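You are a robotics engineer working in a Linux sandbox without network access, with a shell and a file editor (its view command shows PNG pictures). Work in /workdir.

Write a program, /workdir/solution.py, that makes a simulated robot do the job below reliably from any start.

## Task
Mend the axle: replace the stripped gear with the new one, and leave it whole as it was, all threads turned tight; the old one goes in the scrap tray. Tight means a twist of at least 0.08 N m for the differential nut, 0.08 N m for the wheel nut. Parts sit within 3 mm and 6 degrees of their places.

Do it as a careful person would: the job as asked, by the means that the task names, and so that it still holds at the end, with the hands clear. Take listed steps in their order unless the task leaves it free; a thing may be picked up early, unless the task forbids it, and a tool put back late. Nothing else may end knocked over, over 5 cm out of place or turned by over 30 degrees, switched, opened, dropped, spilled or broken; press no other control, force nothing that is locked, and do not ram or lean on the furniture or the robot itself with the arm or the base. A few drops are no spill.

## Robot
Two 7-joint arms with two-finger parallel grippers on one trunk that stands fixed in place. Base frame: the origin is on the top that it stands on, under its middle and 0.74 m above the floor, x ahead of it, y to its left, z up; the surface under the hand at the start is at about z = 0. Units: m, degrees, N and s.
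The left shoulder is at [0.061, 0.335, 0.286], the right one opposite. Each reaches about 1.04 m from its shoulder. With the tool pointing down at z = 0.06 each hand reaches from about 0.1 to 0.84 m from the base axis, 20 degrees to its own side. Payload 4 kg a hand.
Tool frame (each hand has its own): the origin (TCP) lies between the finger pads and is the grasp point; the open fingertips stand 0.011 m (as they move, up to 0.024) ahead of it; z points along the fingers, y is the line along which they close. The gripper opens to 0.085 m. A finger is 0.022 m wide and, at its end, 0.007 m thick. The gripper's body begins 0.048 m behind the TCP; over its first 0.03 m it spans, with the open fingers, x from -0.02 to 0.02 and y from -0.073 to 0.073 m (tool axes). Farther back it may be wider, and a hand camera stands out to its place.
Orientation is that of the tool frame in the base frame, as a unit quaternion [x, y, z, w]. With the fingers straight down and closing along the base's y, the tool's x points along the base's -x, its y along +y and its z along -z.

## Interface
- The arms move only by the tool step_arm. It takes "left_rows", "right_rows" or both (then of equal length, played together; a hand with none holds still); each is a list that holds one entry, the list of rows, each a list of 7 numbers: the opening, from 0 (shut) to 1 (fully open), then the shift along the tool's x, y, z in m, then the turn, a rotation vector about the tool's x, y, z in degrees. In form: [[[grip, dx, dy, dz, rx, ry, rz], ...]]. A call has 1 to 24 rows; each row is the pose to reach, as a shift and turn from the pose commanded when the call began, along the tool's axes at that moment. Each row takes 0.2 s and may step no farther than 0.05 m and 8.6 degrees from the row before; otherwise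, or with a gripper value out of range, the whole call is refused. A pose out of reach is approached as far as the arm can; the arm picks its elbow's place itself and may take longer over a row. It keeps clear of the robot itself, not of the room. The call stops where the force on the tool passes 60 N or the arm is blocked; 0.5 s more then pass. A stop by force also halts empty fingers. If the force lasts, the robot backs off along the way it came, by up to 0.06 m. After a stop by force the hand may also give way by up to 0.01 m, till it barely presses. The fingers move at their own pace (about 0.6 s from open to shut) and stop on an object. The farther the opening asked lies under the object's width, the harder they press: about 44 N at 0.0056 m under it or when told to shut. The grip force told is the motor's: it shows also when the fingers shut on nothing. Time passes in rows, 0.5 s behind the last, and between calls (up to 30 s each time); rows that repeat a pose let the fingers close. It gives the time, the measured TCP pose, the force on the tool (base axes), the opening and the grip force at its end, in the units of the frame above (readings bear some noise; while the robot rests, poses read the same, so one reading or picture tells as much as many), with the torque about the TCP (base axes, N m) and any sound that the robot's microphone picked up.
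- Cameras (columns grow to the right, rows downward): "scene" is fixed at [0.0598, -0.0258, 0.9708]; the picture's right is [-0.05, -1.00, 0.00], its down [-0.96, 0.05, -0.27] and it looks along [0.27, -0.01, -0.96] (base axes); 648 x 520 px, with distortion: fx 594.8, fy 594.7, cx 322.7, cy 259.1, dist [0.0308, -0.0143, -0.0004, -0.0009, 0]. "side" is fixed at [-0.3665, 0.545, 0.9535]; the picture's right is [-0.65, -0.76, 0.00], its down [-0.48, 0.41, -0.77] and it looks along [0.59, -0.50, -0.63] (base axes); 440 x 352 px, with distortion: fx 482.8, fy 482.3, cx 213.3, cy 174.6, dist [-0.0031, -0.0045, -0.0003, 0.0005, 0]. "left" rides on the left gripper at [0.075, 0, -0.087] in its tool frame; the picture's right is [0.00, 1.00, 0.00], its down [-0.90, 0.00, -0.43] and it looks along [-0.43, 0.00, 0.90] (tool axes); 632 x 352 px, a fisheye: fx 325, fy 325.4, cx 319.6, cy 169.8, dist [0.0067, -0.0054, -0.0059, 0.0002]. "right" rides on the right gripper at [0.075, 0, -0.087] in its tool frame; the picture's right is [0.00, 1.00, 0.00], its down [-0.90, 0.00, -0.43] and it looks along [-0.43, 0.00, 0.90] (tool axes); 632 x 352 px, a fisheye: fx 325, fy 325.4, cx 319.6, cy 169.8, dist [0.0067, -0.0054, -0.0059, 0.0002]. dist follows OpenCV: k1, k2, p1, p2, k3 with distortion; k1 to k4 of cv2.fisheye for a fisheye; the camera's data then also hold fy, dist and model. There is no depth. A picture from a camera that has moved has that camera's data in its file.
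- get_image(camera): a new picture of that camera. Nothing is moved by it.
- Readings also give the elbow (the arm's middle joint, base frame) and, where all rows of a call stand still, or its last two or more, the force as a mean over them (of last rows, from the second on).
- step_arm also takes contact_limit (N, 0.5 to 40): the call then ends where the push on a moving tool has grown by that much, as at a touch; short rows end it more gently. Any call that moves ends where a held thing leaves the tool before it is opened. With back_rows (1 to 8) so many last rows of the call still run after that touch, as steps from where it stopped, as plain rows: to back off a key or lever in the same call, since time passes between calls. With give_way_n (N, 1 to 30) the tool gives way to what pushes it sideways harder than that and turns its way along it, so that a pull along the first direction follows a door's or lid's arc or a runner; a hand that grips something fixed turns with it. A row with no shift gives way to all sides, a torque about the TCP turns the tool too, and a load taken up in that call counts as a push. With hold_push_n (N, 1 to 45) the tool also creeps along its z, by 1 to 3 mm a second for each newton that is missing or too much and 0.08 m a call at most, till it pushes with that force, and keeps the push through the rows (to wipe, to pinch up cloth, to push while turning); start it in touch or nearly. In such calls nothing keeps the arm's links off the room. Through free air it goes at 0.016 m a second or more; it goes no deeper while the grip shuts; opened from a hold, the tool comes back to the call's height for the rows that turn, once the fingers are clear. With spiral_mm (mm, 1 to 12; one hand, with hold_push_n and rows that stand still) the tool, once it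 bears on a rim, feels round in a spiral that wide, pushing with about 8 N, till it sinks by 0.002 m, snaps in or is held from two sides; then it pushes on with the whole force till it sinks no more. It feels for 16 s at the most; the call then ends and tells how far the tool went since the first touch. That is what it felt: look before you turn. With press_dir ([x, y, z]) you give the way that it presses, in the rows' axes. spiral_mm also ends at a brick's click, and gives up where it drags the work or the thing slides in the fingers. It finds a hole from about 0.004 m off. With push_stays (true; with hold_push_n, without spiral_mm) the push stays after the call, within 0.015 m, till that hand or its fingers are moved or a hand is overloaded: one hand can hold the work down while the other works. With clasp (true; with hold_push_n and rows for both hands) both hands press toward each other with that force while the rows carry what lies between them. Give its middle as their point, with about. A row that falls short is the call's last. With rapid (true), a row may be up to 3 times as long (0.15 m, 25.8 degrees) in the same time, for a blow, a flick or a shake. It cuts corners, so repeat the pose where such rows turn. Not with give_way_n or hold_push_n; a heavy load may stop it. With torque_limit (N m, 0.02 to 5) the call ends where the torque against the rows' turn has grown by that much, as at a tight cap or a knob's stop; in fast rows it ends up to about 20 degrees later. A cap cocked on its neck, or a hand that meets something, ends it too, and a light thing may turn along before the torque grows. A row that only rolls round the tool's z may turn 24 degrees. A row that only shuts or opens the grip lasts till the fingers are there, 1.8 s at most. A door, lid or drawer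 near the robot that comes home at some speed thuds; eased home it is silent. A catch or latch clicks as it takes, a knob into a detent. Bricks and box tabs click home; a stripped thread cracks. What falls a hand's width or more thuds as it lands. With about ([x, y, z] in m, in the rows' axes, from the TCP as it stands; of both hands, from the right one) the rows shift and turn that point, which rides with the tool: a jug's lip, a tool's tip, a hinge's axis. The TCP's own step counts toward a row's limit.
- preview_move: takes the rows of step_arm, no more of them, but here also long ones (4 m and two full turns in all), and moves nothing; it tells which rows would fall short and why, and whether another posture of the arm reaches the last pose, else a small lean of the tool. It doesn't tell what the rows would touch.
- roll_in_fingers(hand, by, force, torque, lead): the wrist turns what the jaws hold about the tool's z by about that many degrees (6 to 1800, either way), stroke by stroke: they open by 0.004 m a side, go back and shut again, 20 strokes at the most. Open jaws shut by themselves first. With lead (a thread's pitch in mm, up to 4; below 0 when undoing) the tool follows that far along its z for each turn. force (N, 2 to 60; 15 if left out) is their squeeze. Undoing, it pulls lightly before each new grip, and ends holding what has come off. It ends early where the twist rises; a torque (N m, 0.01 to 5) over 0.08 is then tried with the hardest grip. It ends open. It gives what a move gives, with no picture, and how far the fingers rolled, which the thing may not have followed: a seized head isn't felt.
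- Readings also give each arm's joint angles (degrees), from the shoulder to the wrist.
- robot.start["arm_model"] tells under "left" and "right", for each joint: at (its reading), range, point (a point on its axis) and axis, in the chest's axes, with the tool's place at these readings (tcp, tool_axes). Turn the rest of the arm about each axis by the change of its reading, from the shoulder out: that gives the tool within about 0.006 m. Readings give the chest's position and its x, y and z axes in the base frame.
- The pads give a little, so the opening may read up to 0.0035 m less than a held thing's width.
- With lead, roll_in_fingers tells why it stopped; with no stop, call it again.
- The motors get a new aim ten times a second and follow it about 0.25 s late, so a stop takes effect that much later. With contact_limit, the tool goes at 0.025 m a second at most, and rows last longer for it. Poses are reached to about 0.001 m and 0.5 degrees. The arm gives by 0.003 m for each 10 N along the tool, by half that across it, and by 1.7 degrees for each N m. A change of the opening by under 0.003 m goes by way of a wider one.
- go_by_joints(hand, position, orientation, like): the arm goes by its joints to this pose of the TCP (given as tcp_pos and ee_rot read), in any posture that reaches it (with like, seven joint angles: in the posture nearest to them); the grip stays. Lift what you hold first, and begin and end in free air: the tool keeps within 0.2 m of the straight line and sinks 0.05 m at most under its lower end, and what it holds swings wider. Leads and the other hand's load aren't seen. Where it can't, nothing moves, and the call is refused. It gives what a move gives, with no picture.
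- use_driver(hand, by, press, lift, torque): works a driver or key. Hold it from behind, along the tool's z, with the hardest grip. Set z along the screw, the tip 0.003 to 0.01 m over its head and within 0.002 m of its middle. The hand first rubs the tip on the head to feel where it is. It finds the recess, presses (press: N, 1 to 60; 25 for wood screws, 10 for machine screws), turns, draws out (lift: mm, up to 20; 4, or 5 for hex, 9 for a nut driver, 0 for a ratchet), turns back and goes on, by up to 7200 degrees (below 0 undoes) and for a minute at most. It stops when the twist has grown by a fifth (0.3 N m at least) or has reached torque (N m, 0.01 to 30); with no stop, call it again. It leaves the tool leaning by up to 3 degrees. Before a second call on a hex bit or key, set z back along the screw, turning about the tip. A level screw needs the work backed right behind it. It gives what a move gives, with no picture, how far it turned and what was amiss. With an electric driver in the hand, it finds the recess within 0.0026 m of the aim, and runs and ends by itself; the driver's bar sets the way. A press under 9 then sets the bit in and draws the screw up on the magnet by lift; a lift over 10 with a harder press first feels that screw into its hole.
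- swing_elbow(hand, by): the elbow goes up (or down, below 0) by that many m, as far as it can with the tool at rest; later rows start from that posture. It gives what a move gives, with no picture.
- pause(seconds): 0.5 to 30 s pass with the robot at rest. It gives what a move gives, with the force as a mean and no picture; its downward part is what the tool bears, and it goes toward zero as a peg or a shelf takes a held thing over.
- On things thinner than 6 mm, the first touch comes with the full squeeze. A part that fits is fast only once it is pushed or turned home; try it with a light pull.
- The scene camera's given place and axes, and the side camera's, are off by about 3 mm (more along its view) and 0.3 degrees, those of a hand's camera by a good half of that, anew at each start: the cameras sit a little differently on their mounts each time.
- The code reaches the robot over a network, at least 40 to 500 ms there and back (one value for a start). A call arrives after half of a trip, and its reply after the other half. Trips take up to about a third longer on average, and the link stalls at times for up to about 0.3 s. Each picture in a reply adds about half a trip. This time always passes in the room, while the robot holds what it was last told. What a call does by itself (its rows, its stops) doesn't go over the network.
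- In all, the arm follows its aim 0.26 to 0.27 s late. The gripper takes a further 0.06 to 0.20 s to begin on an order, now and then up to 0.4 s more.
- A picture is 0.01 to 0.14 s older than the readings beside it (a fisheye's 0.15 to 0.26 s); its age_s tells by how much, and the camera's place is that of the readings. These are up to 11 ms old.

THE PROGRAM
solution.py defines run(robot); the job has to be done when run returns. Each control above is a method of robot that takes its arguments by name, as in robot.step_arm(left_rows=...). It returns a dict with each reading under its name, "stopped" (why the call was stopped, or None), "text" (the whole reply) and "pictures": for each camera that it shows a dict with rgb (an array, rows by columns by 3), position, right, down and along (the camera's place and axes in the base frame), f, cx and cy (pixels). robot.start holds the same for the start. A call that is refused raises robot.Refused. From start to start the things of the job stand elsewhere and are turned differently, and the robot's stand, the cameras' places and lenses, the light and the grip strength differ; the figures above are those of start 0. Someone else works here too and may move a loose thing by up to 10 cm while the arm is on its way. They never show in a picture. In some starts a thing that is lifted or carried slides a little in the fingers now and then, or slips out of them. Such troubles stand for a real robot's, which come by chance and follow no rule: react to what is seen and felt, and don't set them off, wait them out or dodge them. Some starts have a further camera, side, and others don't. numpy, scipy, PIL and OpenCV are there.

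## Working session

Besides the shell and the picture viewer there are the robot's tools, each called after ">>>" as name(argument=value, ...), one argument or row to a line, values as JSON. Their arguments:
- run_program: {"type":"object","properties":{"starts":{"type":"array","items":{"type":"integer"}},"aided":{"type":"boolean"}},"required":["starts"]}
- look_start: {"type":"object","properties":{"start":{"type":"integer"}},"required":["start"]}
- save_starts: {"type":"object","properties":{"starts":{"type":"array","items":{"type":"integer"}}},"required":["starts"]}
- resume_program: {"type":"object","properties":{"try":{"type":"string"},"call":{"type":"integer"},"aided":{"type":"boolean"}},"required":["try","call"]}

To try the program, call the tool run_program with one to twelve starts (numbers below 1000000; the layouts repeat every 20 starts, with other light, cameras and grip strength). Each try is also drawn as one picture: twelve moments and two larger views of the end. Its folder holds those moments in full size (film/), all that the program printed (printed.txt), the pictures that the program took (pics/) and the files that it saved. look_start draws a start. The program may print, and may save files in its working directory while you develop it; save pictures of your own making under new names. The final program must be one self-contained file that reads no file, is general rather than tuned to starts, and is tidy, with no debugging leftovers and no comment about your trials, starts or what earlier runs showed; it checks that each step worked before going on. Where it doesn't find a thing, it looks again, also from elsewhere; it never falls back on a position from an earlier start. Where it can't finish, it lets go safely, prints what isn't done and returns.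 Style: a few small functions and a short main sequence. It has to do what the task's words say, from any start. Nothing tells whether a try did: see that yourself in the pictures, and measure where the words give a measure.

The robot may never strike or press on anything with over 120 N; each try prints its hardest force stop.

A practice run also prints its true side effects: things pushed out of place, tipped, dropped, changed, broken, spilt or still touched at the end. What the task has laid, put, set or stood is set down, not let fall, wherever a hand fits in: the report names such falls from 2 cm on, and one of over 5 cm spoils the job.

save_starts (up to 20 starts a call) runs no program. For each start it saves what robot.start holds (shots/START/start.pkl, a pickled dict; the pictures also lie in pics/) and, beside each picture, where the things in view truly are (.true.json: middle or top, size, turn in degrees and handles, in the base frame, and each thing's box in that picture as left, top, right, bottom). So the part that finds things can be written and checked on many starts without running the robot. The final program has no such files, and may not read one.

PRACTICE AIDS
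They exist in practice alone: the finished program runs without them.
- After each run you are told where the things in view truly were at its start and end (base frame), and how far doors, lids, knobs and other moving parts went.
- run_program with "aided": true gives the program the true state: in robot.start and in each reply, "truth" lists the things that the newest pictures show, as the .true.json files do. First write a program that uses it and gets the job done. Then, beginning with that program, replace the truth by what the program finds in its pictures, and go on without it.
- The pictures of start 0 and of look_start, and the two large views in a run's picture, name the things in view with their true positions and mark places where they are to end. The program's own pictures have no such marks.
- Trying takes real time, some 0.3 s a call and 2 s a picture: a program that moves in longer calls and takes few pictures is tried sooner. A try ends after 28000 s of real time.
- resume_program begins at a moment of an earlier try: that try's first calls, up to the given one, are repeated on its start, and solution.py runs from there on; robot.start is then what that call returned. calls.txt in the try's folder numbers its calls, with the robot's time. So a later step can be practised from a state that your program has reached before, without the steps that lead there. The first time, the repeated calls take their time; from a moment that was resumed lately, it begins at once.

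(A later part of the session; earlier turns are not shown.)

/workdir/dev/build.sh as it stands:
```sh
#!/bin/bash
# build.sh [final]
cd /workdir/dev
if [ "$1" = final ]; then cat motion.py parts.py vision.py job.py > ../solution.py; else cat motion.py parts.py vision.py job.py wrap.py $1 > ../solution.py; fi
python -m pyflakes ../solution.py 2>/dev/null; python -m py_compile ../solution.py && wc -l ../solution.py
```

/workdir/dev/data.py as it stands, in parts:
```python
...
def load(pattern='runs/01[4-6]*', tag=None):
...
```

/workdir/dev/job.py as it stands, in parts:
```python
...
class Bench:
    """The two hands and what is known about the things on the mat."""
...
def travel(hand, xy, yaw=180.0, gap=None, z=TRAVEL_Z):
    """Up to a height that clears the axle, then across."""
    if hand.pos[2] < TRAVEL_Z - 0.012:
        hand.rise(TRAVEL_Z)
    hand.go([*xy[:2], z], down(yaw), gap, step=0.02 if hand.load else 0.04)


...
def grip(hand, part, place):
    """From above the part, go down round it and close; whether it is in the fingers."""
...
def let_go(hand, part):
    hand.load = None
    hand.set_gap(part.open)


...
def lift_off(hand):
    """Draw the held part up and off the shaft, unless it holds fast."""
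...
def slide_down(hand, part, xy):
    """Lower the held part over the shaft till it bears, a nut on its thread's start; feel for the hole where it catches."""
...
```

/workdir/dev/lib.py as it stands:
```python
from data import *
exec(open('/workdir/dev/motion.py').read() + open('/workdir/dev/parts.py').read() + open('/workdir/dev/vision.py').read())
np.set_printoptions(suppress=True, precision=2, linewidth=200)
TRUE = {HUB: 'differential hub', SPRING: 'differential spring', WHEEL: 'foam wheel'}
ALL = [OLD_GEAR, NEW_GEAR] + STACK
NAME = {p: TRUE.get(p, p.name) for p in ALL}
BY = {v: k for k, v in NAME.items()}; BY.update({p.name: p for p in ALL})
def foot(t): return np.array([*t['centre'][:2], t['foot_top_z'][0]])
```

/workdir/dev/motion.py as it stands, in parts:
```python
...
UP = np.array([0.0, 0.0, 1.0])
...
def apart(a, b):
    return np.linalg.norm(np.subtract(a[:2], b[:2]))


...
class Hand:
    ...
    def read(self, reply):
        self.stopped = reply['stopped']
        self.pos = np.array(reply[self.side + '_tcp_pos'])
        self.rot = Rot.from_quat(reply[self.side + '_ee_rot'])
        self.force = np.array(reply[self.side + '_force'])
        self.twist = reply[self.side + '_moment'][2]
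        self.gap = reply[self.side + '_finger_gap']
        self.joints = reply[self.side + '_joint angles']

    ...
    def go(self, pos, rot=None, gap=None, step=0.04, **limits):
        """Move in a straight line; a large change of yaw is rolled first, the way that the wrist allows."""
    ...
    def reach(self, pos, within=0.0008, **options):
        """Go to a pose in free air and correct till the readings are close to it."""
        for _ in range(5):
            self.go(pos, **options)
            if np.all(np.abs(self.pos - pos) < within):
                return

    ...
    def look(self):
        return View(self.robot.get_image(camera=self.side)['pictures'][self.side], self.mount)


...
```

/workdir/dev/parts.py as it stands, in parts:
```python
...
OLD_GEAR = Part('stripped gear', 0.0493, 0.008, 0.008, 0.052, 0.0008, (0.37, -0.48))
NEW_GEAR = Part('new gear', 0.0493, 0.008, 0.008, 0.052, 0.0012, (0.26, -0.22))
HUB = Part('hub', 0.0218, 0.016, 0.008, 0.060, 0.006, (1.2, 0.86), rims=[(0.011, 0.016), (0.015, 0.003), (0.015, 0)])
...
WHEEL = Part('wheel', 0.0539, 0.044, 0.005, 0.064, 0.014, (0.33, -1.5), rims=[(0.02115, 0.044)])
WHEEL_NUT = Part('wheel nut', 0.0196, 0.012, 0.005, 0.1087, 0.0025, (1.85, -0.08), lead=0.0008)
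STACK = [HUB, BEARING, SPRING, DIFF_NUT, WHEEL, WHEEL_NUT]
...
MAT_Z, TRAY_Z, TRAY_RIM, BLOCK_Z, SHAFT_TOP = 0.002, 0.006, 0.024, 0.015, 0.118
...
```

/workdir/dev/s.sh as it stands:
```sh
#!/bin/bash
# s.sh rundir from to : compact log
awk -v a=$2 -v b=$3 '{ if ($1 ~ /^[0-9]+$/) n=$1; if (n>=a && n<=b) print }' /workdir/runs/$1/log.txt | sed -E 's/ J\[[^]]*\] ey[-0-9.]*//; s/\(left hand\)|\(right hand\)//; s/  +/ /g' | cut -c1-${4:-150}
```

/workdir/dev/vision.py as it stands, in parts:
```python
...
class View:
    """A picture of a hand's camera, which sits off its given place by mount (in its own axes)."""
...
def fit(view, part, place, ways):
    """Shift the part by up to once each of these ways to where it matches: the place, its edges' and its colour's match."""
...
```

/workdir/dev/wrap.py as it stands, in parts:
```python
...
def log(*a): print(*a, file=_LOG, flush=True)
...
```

```bash
cd /workdir/dev; sed -i 's/if hand.pos\[2\] < TRAVEL_Z - 0.012:/if hand.pos[2] < TRAVEL_Z - 0.005:/' job.py; python t13.py 2>&1 | cut -c1-190; cat > t20.py <<'E'
from lib import *
import sys
res={}
order=[NEW_GEAR]+STACK
for p in load(sys.argv[1]):
    if p['who'] not in ('fetch/look','put_on/look','fetch/look_at_shaft/look','put_on/look_at_shaft/look') or int(p['id'].split(':')[1])>480: continue
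    c=p['cam']; top=BY[p['tag']]
    if apart(p['r'][c+'_tcp_pos'],p['axle'])>0.01 or top is WHEEL_NUT: continue
    v=View(p['pic'],p['mount'])
    part=order[order.index(top)+1] if top is not OLD_GEAR else HUB
    span = (SHAFT_TOP + 0.006 - part.seat) / 2
    pl,e,col=fit(v, part, np.array([*p['axle'], part.seat - 0.004 + span]), [UP * span])
    res.setdefault(part.name,[]).append((e,col,e*col,pl[2]*1e3,p['id']))
for k,r in res.items():
    r.sort(key=lambda x:-x[2]); print(k,len(r),[(*np.round(x[:4],2).tolist(),x[4]) for x in r[:3]])
E
python t20.py 'runs/023*'
```

```text
0 [(90, 0, 180, 22), (90, -65, 180, 11), (90, 50, 180, 11), (90, 100, 180, 14), (125, 20, 180, 12), (90, 150, 180, 13)] 180 47
1 [(90, 15, 180, 14), (90, 80, 180, 11), (90, 170, 180, 13), (135, 5, 180, 12), (135, 150, 180, 11), (90, 220, 180, 12)] 180 37
2 [(90, 0, 180, 22), (90, -65, 180, 11), (90, 50, 180, 11), (90, 100, 180, 14), (125, 20, 180, 12), (90, 150, 180, 13)] 180 47
3 [(90, 0, 180, 22), (90, -65, 180, 11), (90, 50, 180, 11), (125, 15, 180, 12), (110, 100, 180, 14), (135, -135, 180, 12)] 180 62
4 [(90, 0, 180, 22), (90, -65, 180, 11), (90, 50, 180, 11), (90, 100, 180, 14), (125, 20, 180, 12), (90, 150, 180, 13)] 180 47
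5 [(90, 0, 180, 22), (90, -65, 180, 11), (90, 50, 180, 11), (90, 100, 180, 14), (125, 20, 180, 12), (90, 150, 180, 13)] 180 47
6 [(90, 0, 180, 22), (90, -65, 180, 11), (90, 50, 180, 11), (90, 100, 180, 14), (125, 20, 180, 12), (90, 150, 180, 13)] 180 47
7 [(90, 0, 180, 22), (90, -65, 180, 11), (90, 50, 180, 11), (90, 100, 180, 14), (125, 20, 180, 12), (90, 150, 180, 13)] 180 47
8 [(90, 0, 180, 22), (90, 65, 180, 11), (125, -20, 180, 12), (90, 155, 180, 15), (125, 150, 180, 14), (90, 205, 180, 13)] 180 45
9 [(90, 5, 180, 11), (90, 70, 180, 11), (135, -5, 180, 14), (90, 160, 180, 15), (125, 155, 180, 14), (90, 210, 180, 13)] 180 42
10 [(90, 0, 180, 22), (90, 65, 180, 11), (90, -50, 180, 11), (125, -15, 180, 12), (90, 155, 180, 14), (130, 140, 180, 11)] 180 45
11 [(90, 0, 180, 22), (90, -65, 180, 11), (90, 50, 180, 11), (90, 100, 180, 14), (125, 20, 180, 12), (90, 150, 180, 13)] 180 47
12 [(90, 0, 180, 22), (90, -65, 180, 11), (90, 50, 180, 11), (90, 100, 180, 14), (125, 20, 180, 12), (90, 150, 180, 13)] 180 47
13 [(90, 0, 180, 22), (90, 65, 180, 11), (90, -50, 180, 11), (90, -100, 180, 14), (125, -20, 180, 12), (125, -75, 180, 12)] 180 45
14 [(90, 0, 180, 22), (90, 65, 180, 11), (90, -50, 180, 11), (125, -15, 180, 12), (125, -65, 180, 12), (90, 155, 180, 15)] 180 45
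15 [(90, 0, 180, 22), (90, -65, 180, 11), (90, 50, 180, 11), (90, 100, 180, 14), (125, 20, 180, 12), (125, 75, 180, 12)] 180 59
16 [(90, 0, 180, 22), (90, 65, 180, 11), (95, -50, 180, 11), (130, -10, 180, 11), (130, -65, 180, 12), (90, 155, 180, 15)] 180 45
17 [(90, 0, 180, 22), (90, 65, 180, 11), (125, -20, 180, 12), (90, 155, 180, 15), (125, 150, 180, 14), (90, 205, 180, 13)] 180 45
18 [(90, 15, 180, 13), (90, 80, 180, 11), (135, 5, 180, 14), (90, 170, 180, 15), (90, -205, 180, 11), (130, 155, 180, 11)] 180 37
19 [(90, 0, 180, 22), (90, 65, 180, 11), (95, -50, 180, 11), (130, -10, 180, 11), (130, -65, 180, 12), (120, -250, 180, 11)] 180 45
wheel nut 21 [(0.18, 0.02, 0.0, 121.15, '0:362'), (0.18, 0.02, 0.0, 120.38, '19:063'), (0.18, 0.02, 0.0, 120.1, '3:373')]
wheel 24 [(0.13, 0.18, 0.02, 114.2, '26:082'), (0.12, 0.17, 0.02, 115.08, '0:082'), (0.14, 0.06, 0.01, 67.18, '36:082')]
differential nut 22 [(0.14, 0.01, 0.0, 93.39, '21:111'), (0.19, 0.0, 0.0, 92.61, '19:292'), (0.18, 0.0, 0.0, 92.71, '12:109')]
spring 22 [(0.21, 0.02, 0.0, 82.2, '26:130'), (0.21, 0.02, 0.0, 78.9, '9:138'), (0.23, 0.02, 0.0, 78.1, '26:260')]
thrust bearing 24 [(0.15, 0.4, 0.06, 82.19, '9:242'), (0.15, 0.39, 0.06, 81.6, '12:230'), (0.15, 0.39, 0.06, 81.4, '26:237')]
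hub 22 [(0.12, 0.02, 0.0, 77.07, '18:210'), (0.11, 0.02, 0.0, 76.97, '9:219'), (0.1, 0.02, 0.0, 75.89, '21:222')]
```

```bash
cd /workdir/dev; cat > x_lift.py <<'E'

def _run(robot):
    bench = Bench(robot); _B[0] = bench
    h = bench.hand = bench.hands['left']; h.axle = np.array([0.283, 0.040]); h.load = WHEEL; h.aim_gap = WHEEL.squeeze
    for d in ([0, 0], [-0.0015, 0.0], [0, 0.0015], [0.002, 0], [0, -0.002], [-0.002, 0.002]):
        log('==== offset', d)
        h.offset = h.rot.inv().apply([-d[0], -d[1], 0])
        ok = lift_off(h)
        h.look()
        if not ok: break
        slide_down(h, WHEEL, h.axle)
        let_go(h, WHEEL)
        grip(h, WHEEL, np.array([*h.axle, WHEEL.seat]))
E
./build.sh x_lift.py; sed -n '66,71p' ../runs/023_start24/calls.txt | cut -c1-150
```

```text
895 ../solution.py
66 165.3 s step_arm
67 167.1 s step_arm
68 167.9 s step_arm
69 169.6 s step_arm
70 170.8 s step_arm
71 172.4 s step_arm
```

>>> resume_program(
  try="023_start24",
  call=69,
  aided=true,
)

```text
start 24: the program ran to its end; ended at 308 s after 79 calls; force stops 0; side effects: axle wheel is still touched; picture: runs/024_start24/film.png
truly, at the start (base frame, m): new gear middle [0.298, 0.205, 0.019], turned -90.0 degrees; foam wheel middle [0.283, 0.04, 0.086], turned -90.0 degrees; wheel nut middle [0.283, 0.04, 0.115], turned -90.0 degrees; stripped gear middle [0.283, 0.04, 0.056], turned -90.0 degrees; scrap tray top [0.256, -0.088, 0.006], turned 76.0 degrees; scrap tray middle [0.256, -0.088, 0.013], turned -104.0 degrees; leaflet middle [0.581, 0.093, 0.133], turned -90.0 degrees
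truly, at the end (base frame, m): new gear middle [0.298, 0.205, 0.019], turned -90.0 degrees; differential hub middle [0.283, 0.04, 0.068], turned -88.0 degrees; foam wheel middle [0.283, 0.04, 0.086], turned -90.0 degrees; wheel nut middle [0.373, 0.04, 0.008], turned -168.0 degrees; stripped gear middle [0.283, 0.04, 0.056], turned -90.0 degrees; scrap tray top [0.256, -0.088, 0.006], turned 76.0 degrees; scrap tray middle [0.256, -0.088, 0.013], turned -104.0 degrees; leaflet middle [0.581, 0.093, 0.133], turned -90.0 degrees; small bearing carrier middle [0.31, 0.43, 0.008], turned -90.0 degrees; upper gear case middle [0.228, 0.459, 0.013], turned -90.0 degrees; drive cup middle [0.383, 0.47, 0.015], turned -90.0 degrees
```

```bash
cd /workdir/dev; ./s.sh 024_start24 0 100 250 | grep -vE 'grip/|let_go|reach' | sed -E 's/yaw-?1(80|79) //; s/Mz[-0-9.]+ //'
```

```text
==== offset [0, 0]
 1 t170 lift_off/rise/go L [283.5 40.5 102.3] tl[0.1 0.1] F[-0.1, -0.4, -0.8] g54.1/43 
 2 t174 lift_off/go L [282.7 40.2 161.2] tl[-0. 0.1] F[0.3, 0.5, -1.0] g54.1/43 
 3 t174 look PIC left 
 T new gear [0.298, 0.205, 0.019] yaw -90.0 tilt 0 [0.015, 0.023]
 T differential hub [0.283, 0.04, 0.068] yaw -88.0 tilt 0 [0.06, 0.076]
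 T thrust bearing [0.283, 0.04, 0.079] yaw -88.0 tilt 0 [0.076, 0.082]
 T foam wheel [0.282, 0.04, 0.15] yaw -90.0 tilt 1 [0.127, 0.172]
 T wheel nut [0.373, 0.04, 0.008] yaw -168.0 tilt 0 [0.002, 0.014]
 T stripped gear [0.283, 0.04, 0.056] yaw -90.0 tilt 0 [0.052, 0.06]
 T scrap tray [0.256, -0.088, 0.013] yaw -104.0 tilt 0 [0.002, 0.024]
 5 t180 slide_down/go L [283.2 39.7 108.8] tl[0.1 0.1] F[-0.7, 0.9, -0.9] g54.1/43 row 19 : TOUCH 
 6 t188 slide_down/feel_round L [283.6 40.6 97.7] tl[ 0.3 -0.6] F[-0.2, -0.5, 0.1] g54.1/42 row 2 : it sank and bears again, or is held from two sides ['the left tool went since the first touch: [0.0003, 0.0008, 0.0]']
==== offset [-0.0015, 0.0]
 14 t197 lift_off/rise/go L [282.5 40.2 102.9] tl[ 0.5 -0.6] F[1.0, -0.6, -0.9] g53.9/44 
 15 t200 lift_off/go L [281.8 39.2 160. ] tl[ 0.3 -0.6] F[0.6, 0.3, -0.2] g53.9/43 
 16 t200 look PIC left 
 T foam wheel [0.282, 0.039, 0.148] yaw -91.0 tilt 1 [0.125, 0.17]
 19 t207 slide_down/go L [282.4 40.2 98.6] tl[ 0.3 -0.5] F[1.1, -0.6, 0.5] g53.9/43 row 22 : TOUCH 
==== offset [0, 0.0015]
 27 t217 lift_off/rise/go L [282.9 40.4 102.1] tl[ 0.3 -0.5] F[0.9, -0.5, 0.4] g53.8/43 
 28 t220 lift_off/go L [283.1 42.7 160.4] tl[ 0.3 -0.5] F[-0.6, 0.1, -0.3] g53.8/43 
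 29 t220 look PIC left 
 T foam wheel [0.283, 0.043, 0.148] yaw -91.0 tilt 0 [0.126, 0.17]
 31 t226 slide_down/go L [283.1 40.1 97.9] tl[ 0.3 -0.5] F[0.0, -0.3, 0.3] g53.8/43 row 22 : TOUCH 
==== offset [0.002, 0]
 38 t235 lift_off/rise/go L [282.8 39.7 101.5] tl[ 0.3 -0.5] F[-2.3, 0.8, -1.1] g54.0/43 
 39 t239 lift_off/go L [284.8 40.2 161. ] tl[ 0.3 -0.5] F[0.0, 0.0, 0.3] g54.0/43 
 40 t239 look PIC left 
 T foam wheel [0.285, 0.04, 0.149] yaw -91.0 tilt 0 [0.127, 0.171]
 45 t246 slide_down/go L [282.9 39.9 108.4] tl[ 0.3 -0.5] F[-0.6, 1.2, -0.2] g54.0/43 row 19 : TOUCH 
 46 t255 slide_down/feel_round L [282.5 39.7 97.8] tl[ 0.7 -0.6] F[0.2, 0.9, 0.9] g54.0/43 row 2 : it sank and bears again, or is held from two sides ['the left tool went since the first touch: [-0.0005, -0.0003, 0.0001]']
==== offset [0, -0.002]
 52 t263 lift_off/rise/go L [282.8 39.7 101.6] tl[ 0.7 -0.6] F[-0.6, 1.3, 0.8] g53.9/43 
 53 t266 lift_off/go L [282.1 37.3 160. ] tl[ 0.7 -0.6] F[-0.3, -0.2, 0.0] g53.9/43 
 54 t266 look PIC left 
 T foam wheel [0.282, 0.037, 0.147] yaw -90.0 tilt 0 [0.125, 0.169]
 56 t272 slide_down/go L [283.1 40. 109.3] tl[ 0.7 -0.6] F[-0.1, -0.1, -0.5] g53.9/43 row 19 : TOUCH 
 57 t278 slide_down/feel_round L [282.5 40. 98.6] tl[ 1.1 -0.6] F[0.4, 0.0, 1.0] g53.9/44 row 2 : it sank and bears again, or is held from two sides ['the left tool went since the first touch: [-0.0007, -0.0002, 0.0001]']
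==== offset [-0.002, 0.002]
 65 t288 lift_off/rise/go L [282.6 39.6 101.7] tl[ 1.1 -0.6] F[0.2, 0.5, -0.5] g53.9/43 
 66 t291 lift_off/go L [281.1 41.3 159.7] tl[ 1.1 -0.6] F[-0.6, 0.3, -0.5] g53.9/43 
 67 t291 look PIC left 
 T foam wheel [0.281, 0.041, 0.147] yaw -91.0 tilt 0 [0.125, 0.169]
 69 t297 slide_down/go L [283. 39.8 98.6] tl[ 1.1 -0.6] F[0.0, -0.2, 0.9] g53.9/43 row 22 : TOUCH 
wall 231
```

```bash
cd /workdir/dev; cat > x_lift.py <<'E'

def _run(robot):
    bench = Bench(robot); _B[0] = bench
    h = bench.hand = bench.hands['left']; h.axle = np.array([0.283, 0.040]); h.load = WHEEL; h.aim_gap = WHEEL.squeeze
    for d in ([-0.0015, 0.0], [0, 0.002], [0.0025, 0], [-0.002, -0.002]):
        log('==== offset', d)
        h.go([*h.axle, 0.112], step=0.004, contact_limit=6)
        h.reach([*(h.axle + d), 0.112])
        h.offset = h.rot.inv().apply([-d[0], -d[1], 0])
        ok = lift_off(h)
        h.look()
        if not ok: break
        slide_down(h, WHEEL, h.axle)
E
./build.sh x_lift.py
```

```text
895 ../solution.py
```

>>> resume_program(
  try="023_start24",
  call=69,
  aided=true,
)

```text
start 24: the program ran to its end; ended at 285 s after 49 calls; force stops 0; side effects: axle wheel is still touched; picture: runs/025_start24/film.png
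truly, at the start (base frame, m): new gear middle [0.298, 0.205, 0.019], turned -90.0 degrees; foam wheel middle [0.283, 0.04, 0.086], turned -90.0 degrees; wheel nut middle [0.283, 0.04, 0.115], turned -90.0 degrees; stripped gear middle [0.283, 0.04, 0.056], turned -90.0 degrees; scrap tray top [0.256, -0.088, 0.006], turned 76.0 degrees; scrap tray middle [0.256, -0.088, 0.013], turned -104.0 degrees; leaflet middle [0.581, 0.093, 0.133], turned -90.0 degrees
truly, at the end (base frame, m): new gear middle [0.298, 0.205, 0.019], turned -90.0 degrees; differential hub middle [0.283, 0.04, 0.068], turned -89.0 degrees; thrust bearing middle [0.283, 0.04, 0.079], turned -95.0 degrees; foam wheel middle [0.283, 0.04, 0.087], turned -89.0 degrees; differential nut middle [0.283, 0.04, 0.098], turned -90.0 degrees; wheel nut middle [0.373, 0.04, 0.008], turned -168.0 degrees; stripped gear middle [0.283, 0.04, 0.056], turned -90.0 degrees; scrap tray top [0.256, -0.088, 0.006], turned 76.0 degrees; scrap tray middle [0.256, -0.088, 0.013], turned -104.0 degrees; leaflet middle [0.581, 0.093, 0.133], turned -90.0 degrees; small bearing carrier middle [0.31, 0.43, 0.008], turned -90.0 degrees; upper gear case middle [0.228, 0.459, 0.013], turned -90.0 degrees; drive cup middle [0.383, 0.47, 0.015], turned -90.0 degrees
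```

```bash
cd /workdir/dev; ./s.sh $(ls ../runs | tail -1) 0 100 250 | grep -vE 'grip/|let_go|slide_down/reach|T [^f]' | sed -E 's/yaw-?1(80|79) //; s/Mz[-0-9.]+ //'
```

```text
==== offset [-0.0015, 0.0]
 1 t171 go L [282.5 39.2 112.6] tl[0.1 0.1] F[-0.1, -0.3, -0.9] g54.1/43 
 2 t172 reach/go L [281.5 39.9 112.1] tl[0.1 0.1] F[0.1, 0.3, -0.9] g54.1/43 
 3 t173 lift_off/rise/go L [280.7 40.4 115. ] tl[-0. 0.1] F[0.7, -0.4, -1.3] g54.1/43 
 4 t174 lift_off/go L [280.7 40.3 115. ] tl[0.1 0. ] F[1.3, -0.1, -0.3] g54.1/43 row 2 : TOUCH 
 5 t187 lift_off/feel_round L [284.3 41.1 195.4] tl[-0.3 -0. ] F[0.7, 0.0, -0.1] g54.1/42 ['the left tool went since the first touch: [0.0035, 0.0005, 0.0802]']
 6 t188 lift_off/go L [284.3 41.1 195.4] tl[-0.3 -0. ] F[0.6, 0.1, -0.2] g54.1/43 
 7 t188 look PIC left 
 T foam wheel [0.284, 0.041, 0.184] yaw -89.0 tilt 1 [0.161, 0.206]
 12 t196 slide_down/go L [283.1 40. 102.8] tl[0. 0.] F[3.4, 1.1, -1.6] g54.1/42 row 21 : TOUCH 
 13 t205 slide_down/feel_round L [283.4 40.5 97.8] tl[ 0.4 -0.7] F[0.4, -1.3, 0.2] g54.1/42 row 2 : it sank and bears again, or is held from two sides ['the left tool went since the first touch: [0.0001, 0.0007, 0.0]']
==== offset [0, 0.002]
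 14 t206 go L [283.5 40.3 112. ] tl[ 0.4 -0.8] F[-0.3, -0.3, 0.4] g54.1/42 
 15 t207 reach/go L [282.7 41.8 111.5] tl[ 0.4 -0.8] F[0.3, 0.1, -0.3] g54.1/43 
 16 t208 lift_off/rise/go L [282.8 41.7 114.7] tl[ 0.4 -0.8] F[0.1, -0.5, -0.7] g54.1/42 
 17 t209 lift_off/go L [283.1 41.8 115.5] tl[ 0.4 -0.9] F[0.0, -1.8, 0.3] g54.1/43 row 2 : TOUCH 
 18 t222 lift_off/feel_round L [282.5 42.8 195.4] tl[ 0.4 -0.8] F[0.1, -0.1, -0.5] g54.1/43 
 19 t222 lift_off/go L [282.5 42.8 195.4] tl[ 0.4 -0.8] F[0.8, 1.6, 0.0] g54.1/43 
 20 t222 look PIC left 
 T foam wheel [0.282, 0.043, 0.183] yaw -89.0 tilt 0 [0.161, 0.206]
 25 t230 slide_down/go L [283.3 40. 108.3] tl[ 0.4 -0.8] F[1.7, -0.6, -0.8] g54.1/43 row 19 : TOUCH 
 26 t240 slide_down/feel_round L [283.5 40.5 97.9] tl[ 0.7 -1. ] F[0.5, -1.2, 1.3] g54.1/43 row 2 : it sank and bears again, or is held from two sides ['the left tool went since the first touch: [0.0002, 0.0002, 0.0001]']
==== offset [0.0025, 0]
 27 t242 go L [283.2 40.1 112.6] tl[ 0.8 -1.1] F[-0.6, 0.6, -1.1] g54.1/42 
 28 t243 reach/go L [285.4 39.9 111.2] tl[ 0.8 -1.1] F[0.1, 0.0, 0.5] g54.1/42 
 29 t243 reach/go L [285. 39.8 112.1] tl[ 0.8 -1.1] F[0.3, 0.2, -0.5] g54.1/43 
 30 t244 lift_off/rise/go L [284.8 40.3 116.3] tl[ 0.8 -1.1] F[0.0, -0.5, -0.4] g54.1/42 
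 31 t248 lift_off/go L [286.2 39.9 160.8] tl[ 0.8 -1.1] F[0.2, -0.1, -0.3] g54.1/42 
 32 t248 look PIC left 
 T foam wheel [0.286, 0.04, 0.149] yaw -89.0 tilt 1 [0.127, 0.172]
 37 t255 slide_down/go L [282.9 40.3 108.9] tl[ 0.8 -1.1] F[1.2, 0.3, 0.0] g54.1/43 row 19 : TOUCH 
 38 t258 slide_down/feel_round L [283.3 39.8 97.7] tl[ 0.2 -0.7] F[-0.4, 0.7, 0.5] g54.1/43 row 2 : it sank and bears again, or is held from two sides ['the left tool went since the first touch: [0.0, 0.0001, -0.0105]']
==== offset [-0.002, -0.002]
 39 t260 go L [283.5 39.9 111.5] tl[ 0.2 -0.8] F[0.0, 0.1, -0.6] g54.1/43 
 40 t260 reach/go L [281.6 37.8 111.3] tl[ 0.4 -0.7] F[2.0, 0.2, 0.1] g54.1/42 
 41 t262 lift_off/rise/go L [281.8 38.1 115.1] tl[ 0.2 -0.8] F[0.7, 0.4, -3.7] g54.1/43 
 42 t263 lift_off/go L [281.8 37.7 115.1] tl[ 0.4 -0.9] F[0.0, -0.6, -0.3] g54.1/43 row 2 : TOUCH 
 43 t276 lift_off/feel_round L [282.7 43.1 195.3] tl[ 0.7 -1.1] F[0.2, 0.4, 0.0] g54.1/43 ['the left tool went since the first touch: [0.0009, 0.0052, 0.08]']
 44 t277 lift_off/go L [282.7 43.1 195.3] tl[ 0.7 -1.1] F[0.4, -0.3, -1.1] g54.1/43 
 45 t277 look PIC left 
 T foam wheel [0.282, 0.043, 0.184] yaw -89.0 tilt 1 [0.161, 0.206]
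 49 t285 slide_down/go L [283.4 40.2 98.2] tl[ 0.7 -1.1] F[0.6, -0.3, -2.2] g54.1/42 row 22 : TOUCH 
wall 268
```

```bash
cd /workdir/dev; ./build.sh
```

```text
882 ../solution.py
```

>>> run_program(
  starts=[19,23,24,1,2,4,6,7,8,10,15,16],
  aided=true,
)

```text
start 19: the program ran to its end; ended at 920 s after 429 calls; force stops 0; side effects: none; picture: runs/026_start19/film.png
truly, at the start (base frame, m): new gear middle [0.148, 0.205, 0.019], turned -90.0 degrees; foam wheel middle [0.133, 0.04, 0.086], turned -90.0 degrees; wheel nut middle [0.133, 0.04, 0.115], turned -90.0 degrees; stripped gear middle [0.133, 0.04, 0.056], turned -90.0 degrees; scrap tray top [0.206, -0.125, 0.006], turned 54.0 degrees; leaflet middle [0.442, 0.018, 0.133], turned -90.0 degrees; scrap tray middle [0.206, -0.125, 0.013], turned -126.0 degrees; drive cup middle [0.233, 0.47, 0.015], turned -90.0 degrees; small bearing carrier middle [0.16, 0.43, 0.008], turned -90.0 degrees; belt pulley middle [0.233, 0.535, 0.009], turned -90.0 degrees; small bearing carrier middle [0.16, 0.485, 0.008], turned -90.0 degrees
truly, at the end (base frame, m): new gear middle [0.133, 0.04, 0.056], turned -90.0 degrees; foam wheel middle [0.133, 0.04, 0.086], turned -90.0 degrees; wheel nut middle [0.133, 0.04, 0.115], turned -46.0 degrees; stripped gear middle [0.206, -0.126, 0.01], turned -127.0 degrees; scrap tray top [0.206, -0.125, 0.006], turned 54.0 degrees; scrap tray middle [0.206, -0.125, 0.013], turned -126.0 degrees; leaflet middle [0.442, 0.018, 0.133], turned -90.0 degrees
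The axle is mended.

start 23: the program ran to its end; ended at 872 s after 436 calls; force stops 0; side effects: none; picture: runs/026_start23/film.png
truly, at the start (base frame, m): new gear middle [0.148, 0.205, 0.019], turned -90.0 degrees; foam wheel middle [0.133, 0.04, 0.086], turned -90.0 degrees; wheel nut middle [0.133, 0.04, 0.115], turned -90.0 degrees; stripped gear middle [0.133, 0.04, 0.056], turned -90.0 degrees; scrap tray top [0.167, -0.138, 0.006], turned 59.0 degrees; leaflet middle [0.433, 0.013, 0.133], turned -90.0 degrees; leaflet middle [0.438, 0.66, 0.133], turned -90.0 degrees; drive cup middle [0.233, 0.47, 0.015], turned -90.0 degrees; belt pulley middle [0.233, 0.535, 0.009], turned -90.0 degrees; scrap tray middle [0.167, -0.138, 0.013], turned -121.0 degrees; small bearing carrier middle [0.16, 0.43, 0.008], turned -90.0 degrees; small bearing carrier middle [0.16, 0.485, 0.008], turned -90.0 degrees
truly, at the end (base frame, m): new gear middle [0.133, 0.04, 0.056], turned -90.0 degrees; foam wheel middle [0.133, 0.04, 0.086], turned -90.0 degrees; wheel nut middle [0.133, 0.04, 0.115], turned -69.0 degrees; stripped gear middle [0.167, -0.137, 0.01], turned -121.0 degrees; scrap tray top [0.167, -0.138, 0.006], turned 59.0 degrees; scrap tray middle [0.167, -0.138, 0.013], turned -121.0 degrees; leaflet middle [0.433, 0.013, 0.133], turned -90.0 degrees
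The axle is mended.

start 24: the program ran to its end; ended at 774 s after 399 calls; force stops 0; side effects: none; picture: runs/026_start24/film.png
truly, at the start (base frame, m): new gear middle [0.298, 0.205, 0.019], turned -90.0 degrees; foam wheel middle [0.283, 0.04, 0.086], turned -90.0 degrees; wheel nut middle [0.283, 0.04, 0.115], turned -90.0 degrees; stripped gear middle [0.283, 0.04, 0.056], turned -90.0 degrees; scrap tray top [0.256, -0.088, 0.006], turned 76.0 degrees; scrap tray middle [0.256, -0.088, 0.013], turned -104.0 degrees; leaflet middle [0.581, 0.093, 0.133], turned -90.0 degrees
truly, at the end (base frame, m): new gear middle [0.283, 0.04, 0.056], turned -89.0 degrees; foam wheel middle [0.283, 0.04, 0.086], turned -90.0 degrees; wheel nut middle [0.283, 0.04, 0.115], turned -67.0 degrees; stripped gear middle [0.255, -0.088, 0.01], turned -104.0 degrees; scrap tray top [0.256, -0.088, 0.006], turned 76.0 degrees; scrap tray middle [0.256, -0.088, 0.013], turned -104.0 degrees; leaflet middle [0.581, 0.093, 0.133], turned -90.0 degrees
The axle is mended.

start 1: the program ran to its end; ended at 816 s after 416 calls; force stops 0; side effects: none; picture: runs/026_start1/film.png
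truly, at the start (base frame, m): new gear middle [0.248, 0.155, 0.019], turned -90.0 degrees; foam wheel middle [0.233, -0.01, 0.086], turned -90.0 degrees; wheel nut middle [0.233, -0.01, 0.115], turned -90.0 degrees; stripped gear middle [0.233, -0.01, 0.056], turned -90.0 degrees; scrap tray top [0.34, -0.116, 0.006], turned 128.0 degrees; leaflet middle [0.539, 0.021, 0.133], turned -92.0 degrees; scrap tray middle [0.34, -0.116, 0.013], turned -52.0 degrees; drive cup middle [0.333, 0.42, 0.015], turned -90.0 degrees; small bearing carrier middle [0.26, 0.38, 0.008], turned -90.0 degrees
truly, at the end (base frame, m): new gear middle [0.233, -0.01, 0.056], turned -90.0 degrees; foam wheel middle [0.233, -0.009, 0.086], turned -83.0 degrees; wheel nut middle [0.233, -0.01, 0.115], turned -74.0 degrees; stripped gear middle [0.34, -0.115, 0.01], turned -52.0 degrees; scrap tray top [0.34, -0.116, 0.006], turned 128.0 degrees; scrap tray middle [0.34, -0.116, 0.013], turned -52.0 degrees; leaflet middle [0.539, 0.021, 0.133], turned -92.0 degrees
The axle is mended.

start 2: the program ran to its end; ended at 765 s after 400 calls; force stops 0; side effects: none; picture: runs/026_start2/film.png
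truly, at the start (base frame, m): new gear middle [0.298, 0.155, 0.019], turned -90.0 degrees; foam wheel middle [0.283, -0.01, 0.086], turned -90.0 degrees; wheel nut middle [0.283, -0.01, 0.115], turned -90.0 degrees; stripped gear middle [0.283, -0.01, 0.056], turned -90.0 degrees; scrap tray top [0.321, -0.194, 0.006], turned 61.0 degrees; scrap tray middle [0.321, -0.194, 0.013], turned -119.0 degrees; leaflet middle [0.596, -0.005, 0.133], turned -89.0 degrees
truly, at the end (base frame, m): new gear middle [0.283, -0.01, 0.056], turned -90.0 degrees; foam wheel middle [0.283, -0.01, 0.086], turned -90.0 degrees; wheel nut middle [0.283, -0.01, 0.115], turned -68.0 degrees; stripped gear middle [0.322, -0.193, 0.01], turned -119.0 degrees; scrap tray top [0.321, -0.194, 0.006], turned 61.0 degrees; scrap tray middle [0.321, -0.194, 0.013], turned -119.0 degrees; leaflet middle [0.596, -0.005, 0.133], turned -89.0 degrees
The axle is mended.

start 4: the program ran to its end; ended at 787 s after 417 calls; force stops 0; side effects: none; picture: runs/026_start4/film.png
truly, at the start (base frame, m): new gear middle [0.298, 0.205, 0.019], turned -90.0 degrees; foam wheel middle [0.283, 0.04, 0.086], turned -90.0 degrees; wheel nut middle [0.283, 0.04, 0.115], turned -90.0 degrees; stripped gear middle [0.283, 0.04, 0.056], turned -90.0 degrees; scrap tray top [0.256, -0.088, 0.006], turned 76.0 degrees; scrap tray middle [0.256, -0.088, 0.013], turned -104.0 degrees; leaflet middle [0.581, 0.093, 0.133], turned -90.0 degrees
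truly, at the end (base frame, m): new gear middle [0.283, 0.04, 0.056], turned -91.0 degrees; foam wheel middle [0.283, 0.04, 0.086], turned -90.0 degrees; wheel nut middle [0.283, 0.04, 0.115], turned -66.0 degrees; stripped gear middle [0.256, -0.089, 0.01], turned -103.0 degrees; scrap tray top [0.256, -0.088, 0.006], turned 76.0 degrees; scrap tray middle [0.256, -0.088, 0.013], turned -104.0 degrees; leaflet middle [0.581, 0.093, 0.133], turned -90.0 degrees
The axle is mended.

start 6: the program ran to its end; ended at 954 s after 444 calls; force stops 0; side effects: none; picture: runs/026_start6/film.png
truly, at the start (base frame, m): new gear middle [0.248, 0.205, 0.019], turned -90.0 degrees; foam wheel middle [0.233, 0.04, 0.086], turned -90.0 degrees; wheel nut middle [0.233, 0.04, 0.115], turned -90.0 degrees; stripped gear middle [0.233, 0.04, 0.056], turned -90.0 degrees; scrap tray top [0.225, -0.096, 0.006], turned 94.0 degrees; leaflet middle [0.541, 0.03, 0.133], turned -88.0 degrees; scrap tray middle [0.225, -0.096, 0.013], turned -86.0 degrees; drive cup middle [0.333, 0.47, 0.015], turned -90.0 degrees; small bearing carrier middle [0.26, 0.43, 0.008], turned -90.0 degrees; small bearing carrier middle [0.26, 0.485, 0.008], turned -90.0 degrees; belt pulley middle [0.333, 0.535, 0.009], turned -90.0 degrees; upper gear case middle [0.178, 0.459, 0.013], turned -90.0 degrees; large bearing carrier middle [0.268, 0.54, 0.008], turned -90.0 degrees
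truly, at the end (base frame, m): new gear middle [0.233, 0.04, 0.056], turned -89.0 degrees; foam wheel middle [0.233, 0.041, 0.086], turned -89.0 degrees; wheel nut middle [0.233, 0.04, 0.115], turned -75.0 degrees; stripped gear middle [0.223, -0.097, 0.01], turned -86.0 degrees; scrap tray top [0.225, -0.096, 0.006], turned 94.0 degrees; scrap tray middle [0.225, -0.096, 0.013], turned -86.0 degrees; leaflet middle [0.541, 0.03, 0.133], turned -88.0 degrees
The axle is mended.

start 7: the program ran to its end; ended at 798 s after 402 calls; force stops 0; side effects: none; picture: runs/026_start7/film.png
truly, at the start (base frame, m): new gear middle [0.248, 0.205, 0.019], turned -90.0 degrees; foam wheel middle [0.233, 0.04, 0.086], turned -90.0 degrees; wheel nut middle [0.233, 0.04, 0.115], turned -90.0 degrees; stripped gear middle [0.233, 0.04, 0.056], turned -90.0 degrees; scrap tray top [0.227, -0.165, 0.006], turned 108.0 degrees; leaflet middle [0.538, 0.072, 0.133], turned -90.0 degrees; scrap tray middle [0.227, -0.165, 0.013], turned -72.0 degrees
truly, at the end (base frame, m): new gear middle [0.233, 0.04, 0.056], turned -90.0 degrees; foam wheel middle [0.233, 0.04, 0.086], turned -89.0 degrees; wheel nut middle [0.233, 0.04, 0.115], turned -90.0 degrees; stripped gear middle [0.225, -0.166, 0.01], turned -72.0 degrees; scrap tray top [0.227, -0.165, 0.006], turned 108.0 degrees; scrap tray middle [0.227, -0.165, 0.013], turned -72.0 degrees; leaflet middle [0.538, 0.072, 0.133], turned -90.0 degrees
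The axle is mended.

start 8: the program ran to its end; ended at 889 s after 399 calls; force stops 0; side effects: none; picture: runs/026_start8/film.png
truly, at the start (base frame, m): new gear middle [0.298, 0.155, 0.019], turned -90.0 degrees; foam wheel middle [0.283, -0.01, 0.086], turned -90.0 degrees; wheel nut middle [0.283, -0.01, 0.115], turned -90.0 degrees; stripped gear middle [0.283, -0.01, 0.056], turned -90.0 degrees; scrap tray top [0.37, -0.134, 0.006], turned 79.0 degrees; scrap tray middle [0.37, -0.134, 0.013], turned -101.0 degrees; leaflet middle [0.601, -0.026, 0.133], turned -89.0 degrees; small bearing carrier middle [0.31, 0.38, 0.008], turned -90.0 degrees; drive cup middle [0.383, 0.42, 0.015], turned -90.0 degrees
truly, at the end (base frame, m): new gear middle [0.283, -0.01, 0.056], turned -89.0 degrees; foam wheel middle [0.283, -0.01, 0.086], turned -90.0 degrees; wheel nut middle [0.283, -0.01, 0.115], turned -70.0 degrees; stripped gear middle [0.37, -0.135, 0.01], turned -101.0 degrees; scrap tray top [0.37, -0.134, 0.006], turned 79.0 degrees; scrap tray middle [0.37, -0.134, 0.013], turned -101.0 degrees; leaflet middle [0.601, -0.026, 0.133], turned -89.0 degrees
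The axle is mended.

start 10: the program ran to its end; ended at 986 s after 444 calls; force stops 0; side effects: none; picture: runs/026_start10/film.png
truly, at the start (base frame, m): new gear middle [0.298, 0.155, 0.019], turned -90.0 degrees; foam wheel middle [0.283, -0.01, 0.086], turned -90.0 degrees; wheel nut middle [0.283, -0.01, 0.115], turned -90.0 degrees; stripped gear middle [0.283, -0.01, 0.056], turned -90.0 degrees; scrap tray top [0.405, -0.161, 0.006], turned 97.0 degrees; leaflet middle [0.6, -0.025, 0.133], turned -90.0 degrees; scrap tray middle [0.405, -0.161, 0.013], turned -83.0 degrees; small bearing carrier middle [0.31, 0.38, 0.008], turned -90.0 degrees; drive cup middle [0.383, 0.42, 0.015], turned -90.0 degrees; small bearing carrier middle [0.31, 0.435, 0.008], turned -90.0 degrees
truly, at the end (base frame, m): new gear middle [0.283, -0.01, 0.056], turned -90.0 degrees; foam wheel middle [0.283, -0.01, 0.086], turned -90.0 degrees; wheel nut middle [0.283, -0.01, 0.115], turned -72.0 degrees; stripped gear middle [0.404, -0.162, 0.01], turned -82.0 degrees; scrap tray top [0.405, -0.161, 0.006], turned 97.0 degrees; scrap tray middle [0.405, -0.161, 0.013], turned -83.0 degrees; leaflet middle [0.6, -0.025, 0.133], turned -90.0 degrees
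The axle is mended.

start 15: the program ran to its end; ended at 934 s after 458 calls; force stops 0; side effects: none; picture: runs/026_start15/film.png
truly, at the start (base frame, m): new gear middle [0.198, 0.205, 0.019], turned -90.0 degrees; foam wheel middle [0.183, 0.04, 0.086], turned -90.0 degrees; wheel nut middle [0.183, 0.04, 0.115], turned -90.0 degrees; stripped gear middle [0.183, 0.04, 0.056], turned -90.0 degrees; scrap tray top [0.194, -0.109, 0.006], turned 106.0 degrees; leaflet middle [0.491, 0.003, 0.133], turned -88.0 degrees; drive cup middle [0.283, 0.47, 0.015], turned -90.0 degrees; scrap tray middle [0.194, -0.109, 0.013], turned -74.0 degrees
truly, at the end (base frame, m): new gear middle [0.183, 0.04, 0.056], turned -90.0 degrees; foam wheel middle [0.183, 0.04, 0.086], turned -89.0 degrees; wheel nut middle [0.183, 0.04, 0.115], turned -104.0 degrees; stripped gear middle [0.194, -0.11, 0.01], turned -74.0 degrees; scrap tray top [0.194, -0.109, 0.006], turned 106.0 degrees; scrap tray middle [0.194, -0.109, 0.013], turned -74.0 degrees; leaflet middle [0.491, 0.003, 0.133], turned -88.0 degrees
The axle is mended.

start 16: the program ran to its end; ended at 953 s after 415 calls; force stops 0; side effects: none; picture: runs/026_start16/film.png
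truly, at the start (base frame, m): new gear middle [0.248, 0.205, 0.019], turned -90.0 degrees; foam wheel middle [0.233, 0.04, 0.086], turned -90.0 degrees; wheel nut middle [0.233, 0.04, 0.115], turned -90.0 degrees; stripped gear middle [0.233, 0.04, 0.056], turned -90.0 degrees; scrap tray top [0.273, -0.1, 0.006], turned 56.0 degrees; leaflet middle [0.541, 0.062, 0.133], turned -88.0 degrees; scrap tray middle [0.273, -0.1, 0.013], turned -124.0 degrees; drive cup middle [0.333, 0.47, 0.015], turned -90.0 degrees; small bearing carrier middle [0.26, 0.43, 0.008], turned -90.0 degrees; small bearing carrier middle [0.26, 0.485, 0.008], turned -90.0 degrees
truly, at the end (base frame, m): new gear middle [0.233, 0.04, 0.056], turned -90.0 degrees; foam wheel middle [0.233, 0.04, 0.086], turned -90.0 degrees; wheel nut middle [0.233, 0.04, 0.115], turned -74.0 degrees; stripped gear middle [0.272, -0.1, 0.01], turned -123.0 degrees; scrap tray top [0.273, -0.1, 0.006], turned 56.0 degrees; scrap tray middle [0.273, -0.1, 0.013], turned -124.0 degrees; leaflet middle [0.541, 0.062, 0.133], turned -88.0 degrees
The axle is mended.
```

```bash
cd /workdir; ls; ls runs | tail -20; cat dev/build.sh; wc -l dev/*.py
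```

```text
__pycache__
dev
pics
runs
shots
solution.py
start0
023_start24
023_start26
023_start3
023_start36
023_start5
023_start9
024_start24
025_start24
026_start1
026_start10
026_start15
026_start16
026_start19
026_start2
026_start23
026_start24
026_start4
026_start6
026_start7
026_start8
#!/bin/bash
# build.sh [final]
cd /workdir/dev
if [ "$1" = final ]; then cat motion.py parts.py vision.py job.py > ../solution.py; else cat motion.py parts.py vision.py job.py wrap.py $1 > ../solution.py; fi
python -m pyflakes ../solution.py 2>/dev/null; python -m py_compile ../solution.py && wc -l ../solution.py
   95 dev/base.py
   20 dev/data.py
  440 dev/job.py
  289 dev/job_old.py
   14 dev/kin.py
    8 dev/lib.py
   19 dev/mont.py
  175 dev/motion.py
  139 dev/motion_old.py
   15 dev/moves.py
   43 dev/parts.py
   26 dev/parts_old.py
   22 dev/t1.py
   13 dev/t10.py
   19 dev/t11.py
   18 dev/t12.py
   20 dev/t13.py
   13 dev/t14.py
   13 dev/t15.py
   12 dev/t16.py
   16 dev/t17.py
   13 dev/t18.py
   20 dev/t19.py
   29 dev/t2.py
   15 dev/t20.py
   21 dev/t3.py
   18 dev/t4.py
   24 dev/t5.py
   10 dev/t6.py
   15 dev/t7.py
   22 dev/t8.py
   20 dev/t9.py
   10 dev/tight.py
   49 dev/v0.py
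  144 dev/vision.py
   32 dev/vision_truth.py
   80 dev/wrap.py
   13 dev/x_lift.py
   21 dev/x_up.py
 1985 total
```

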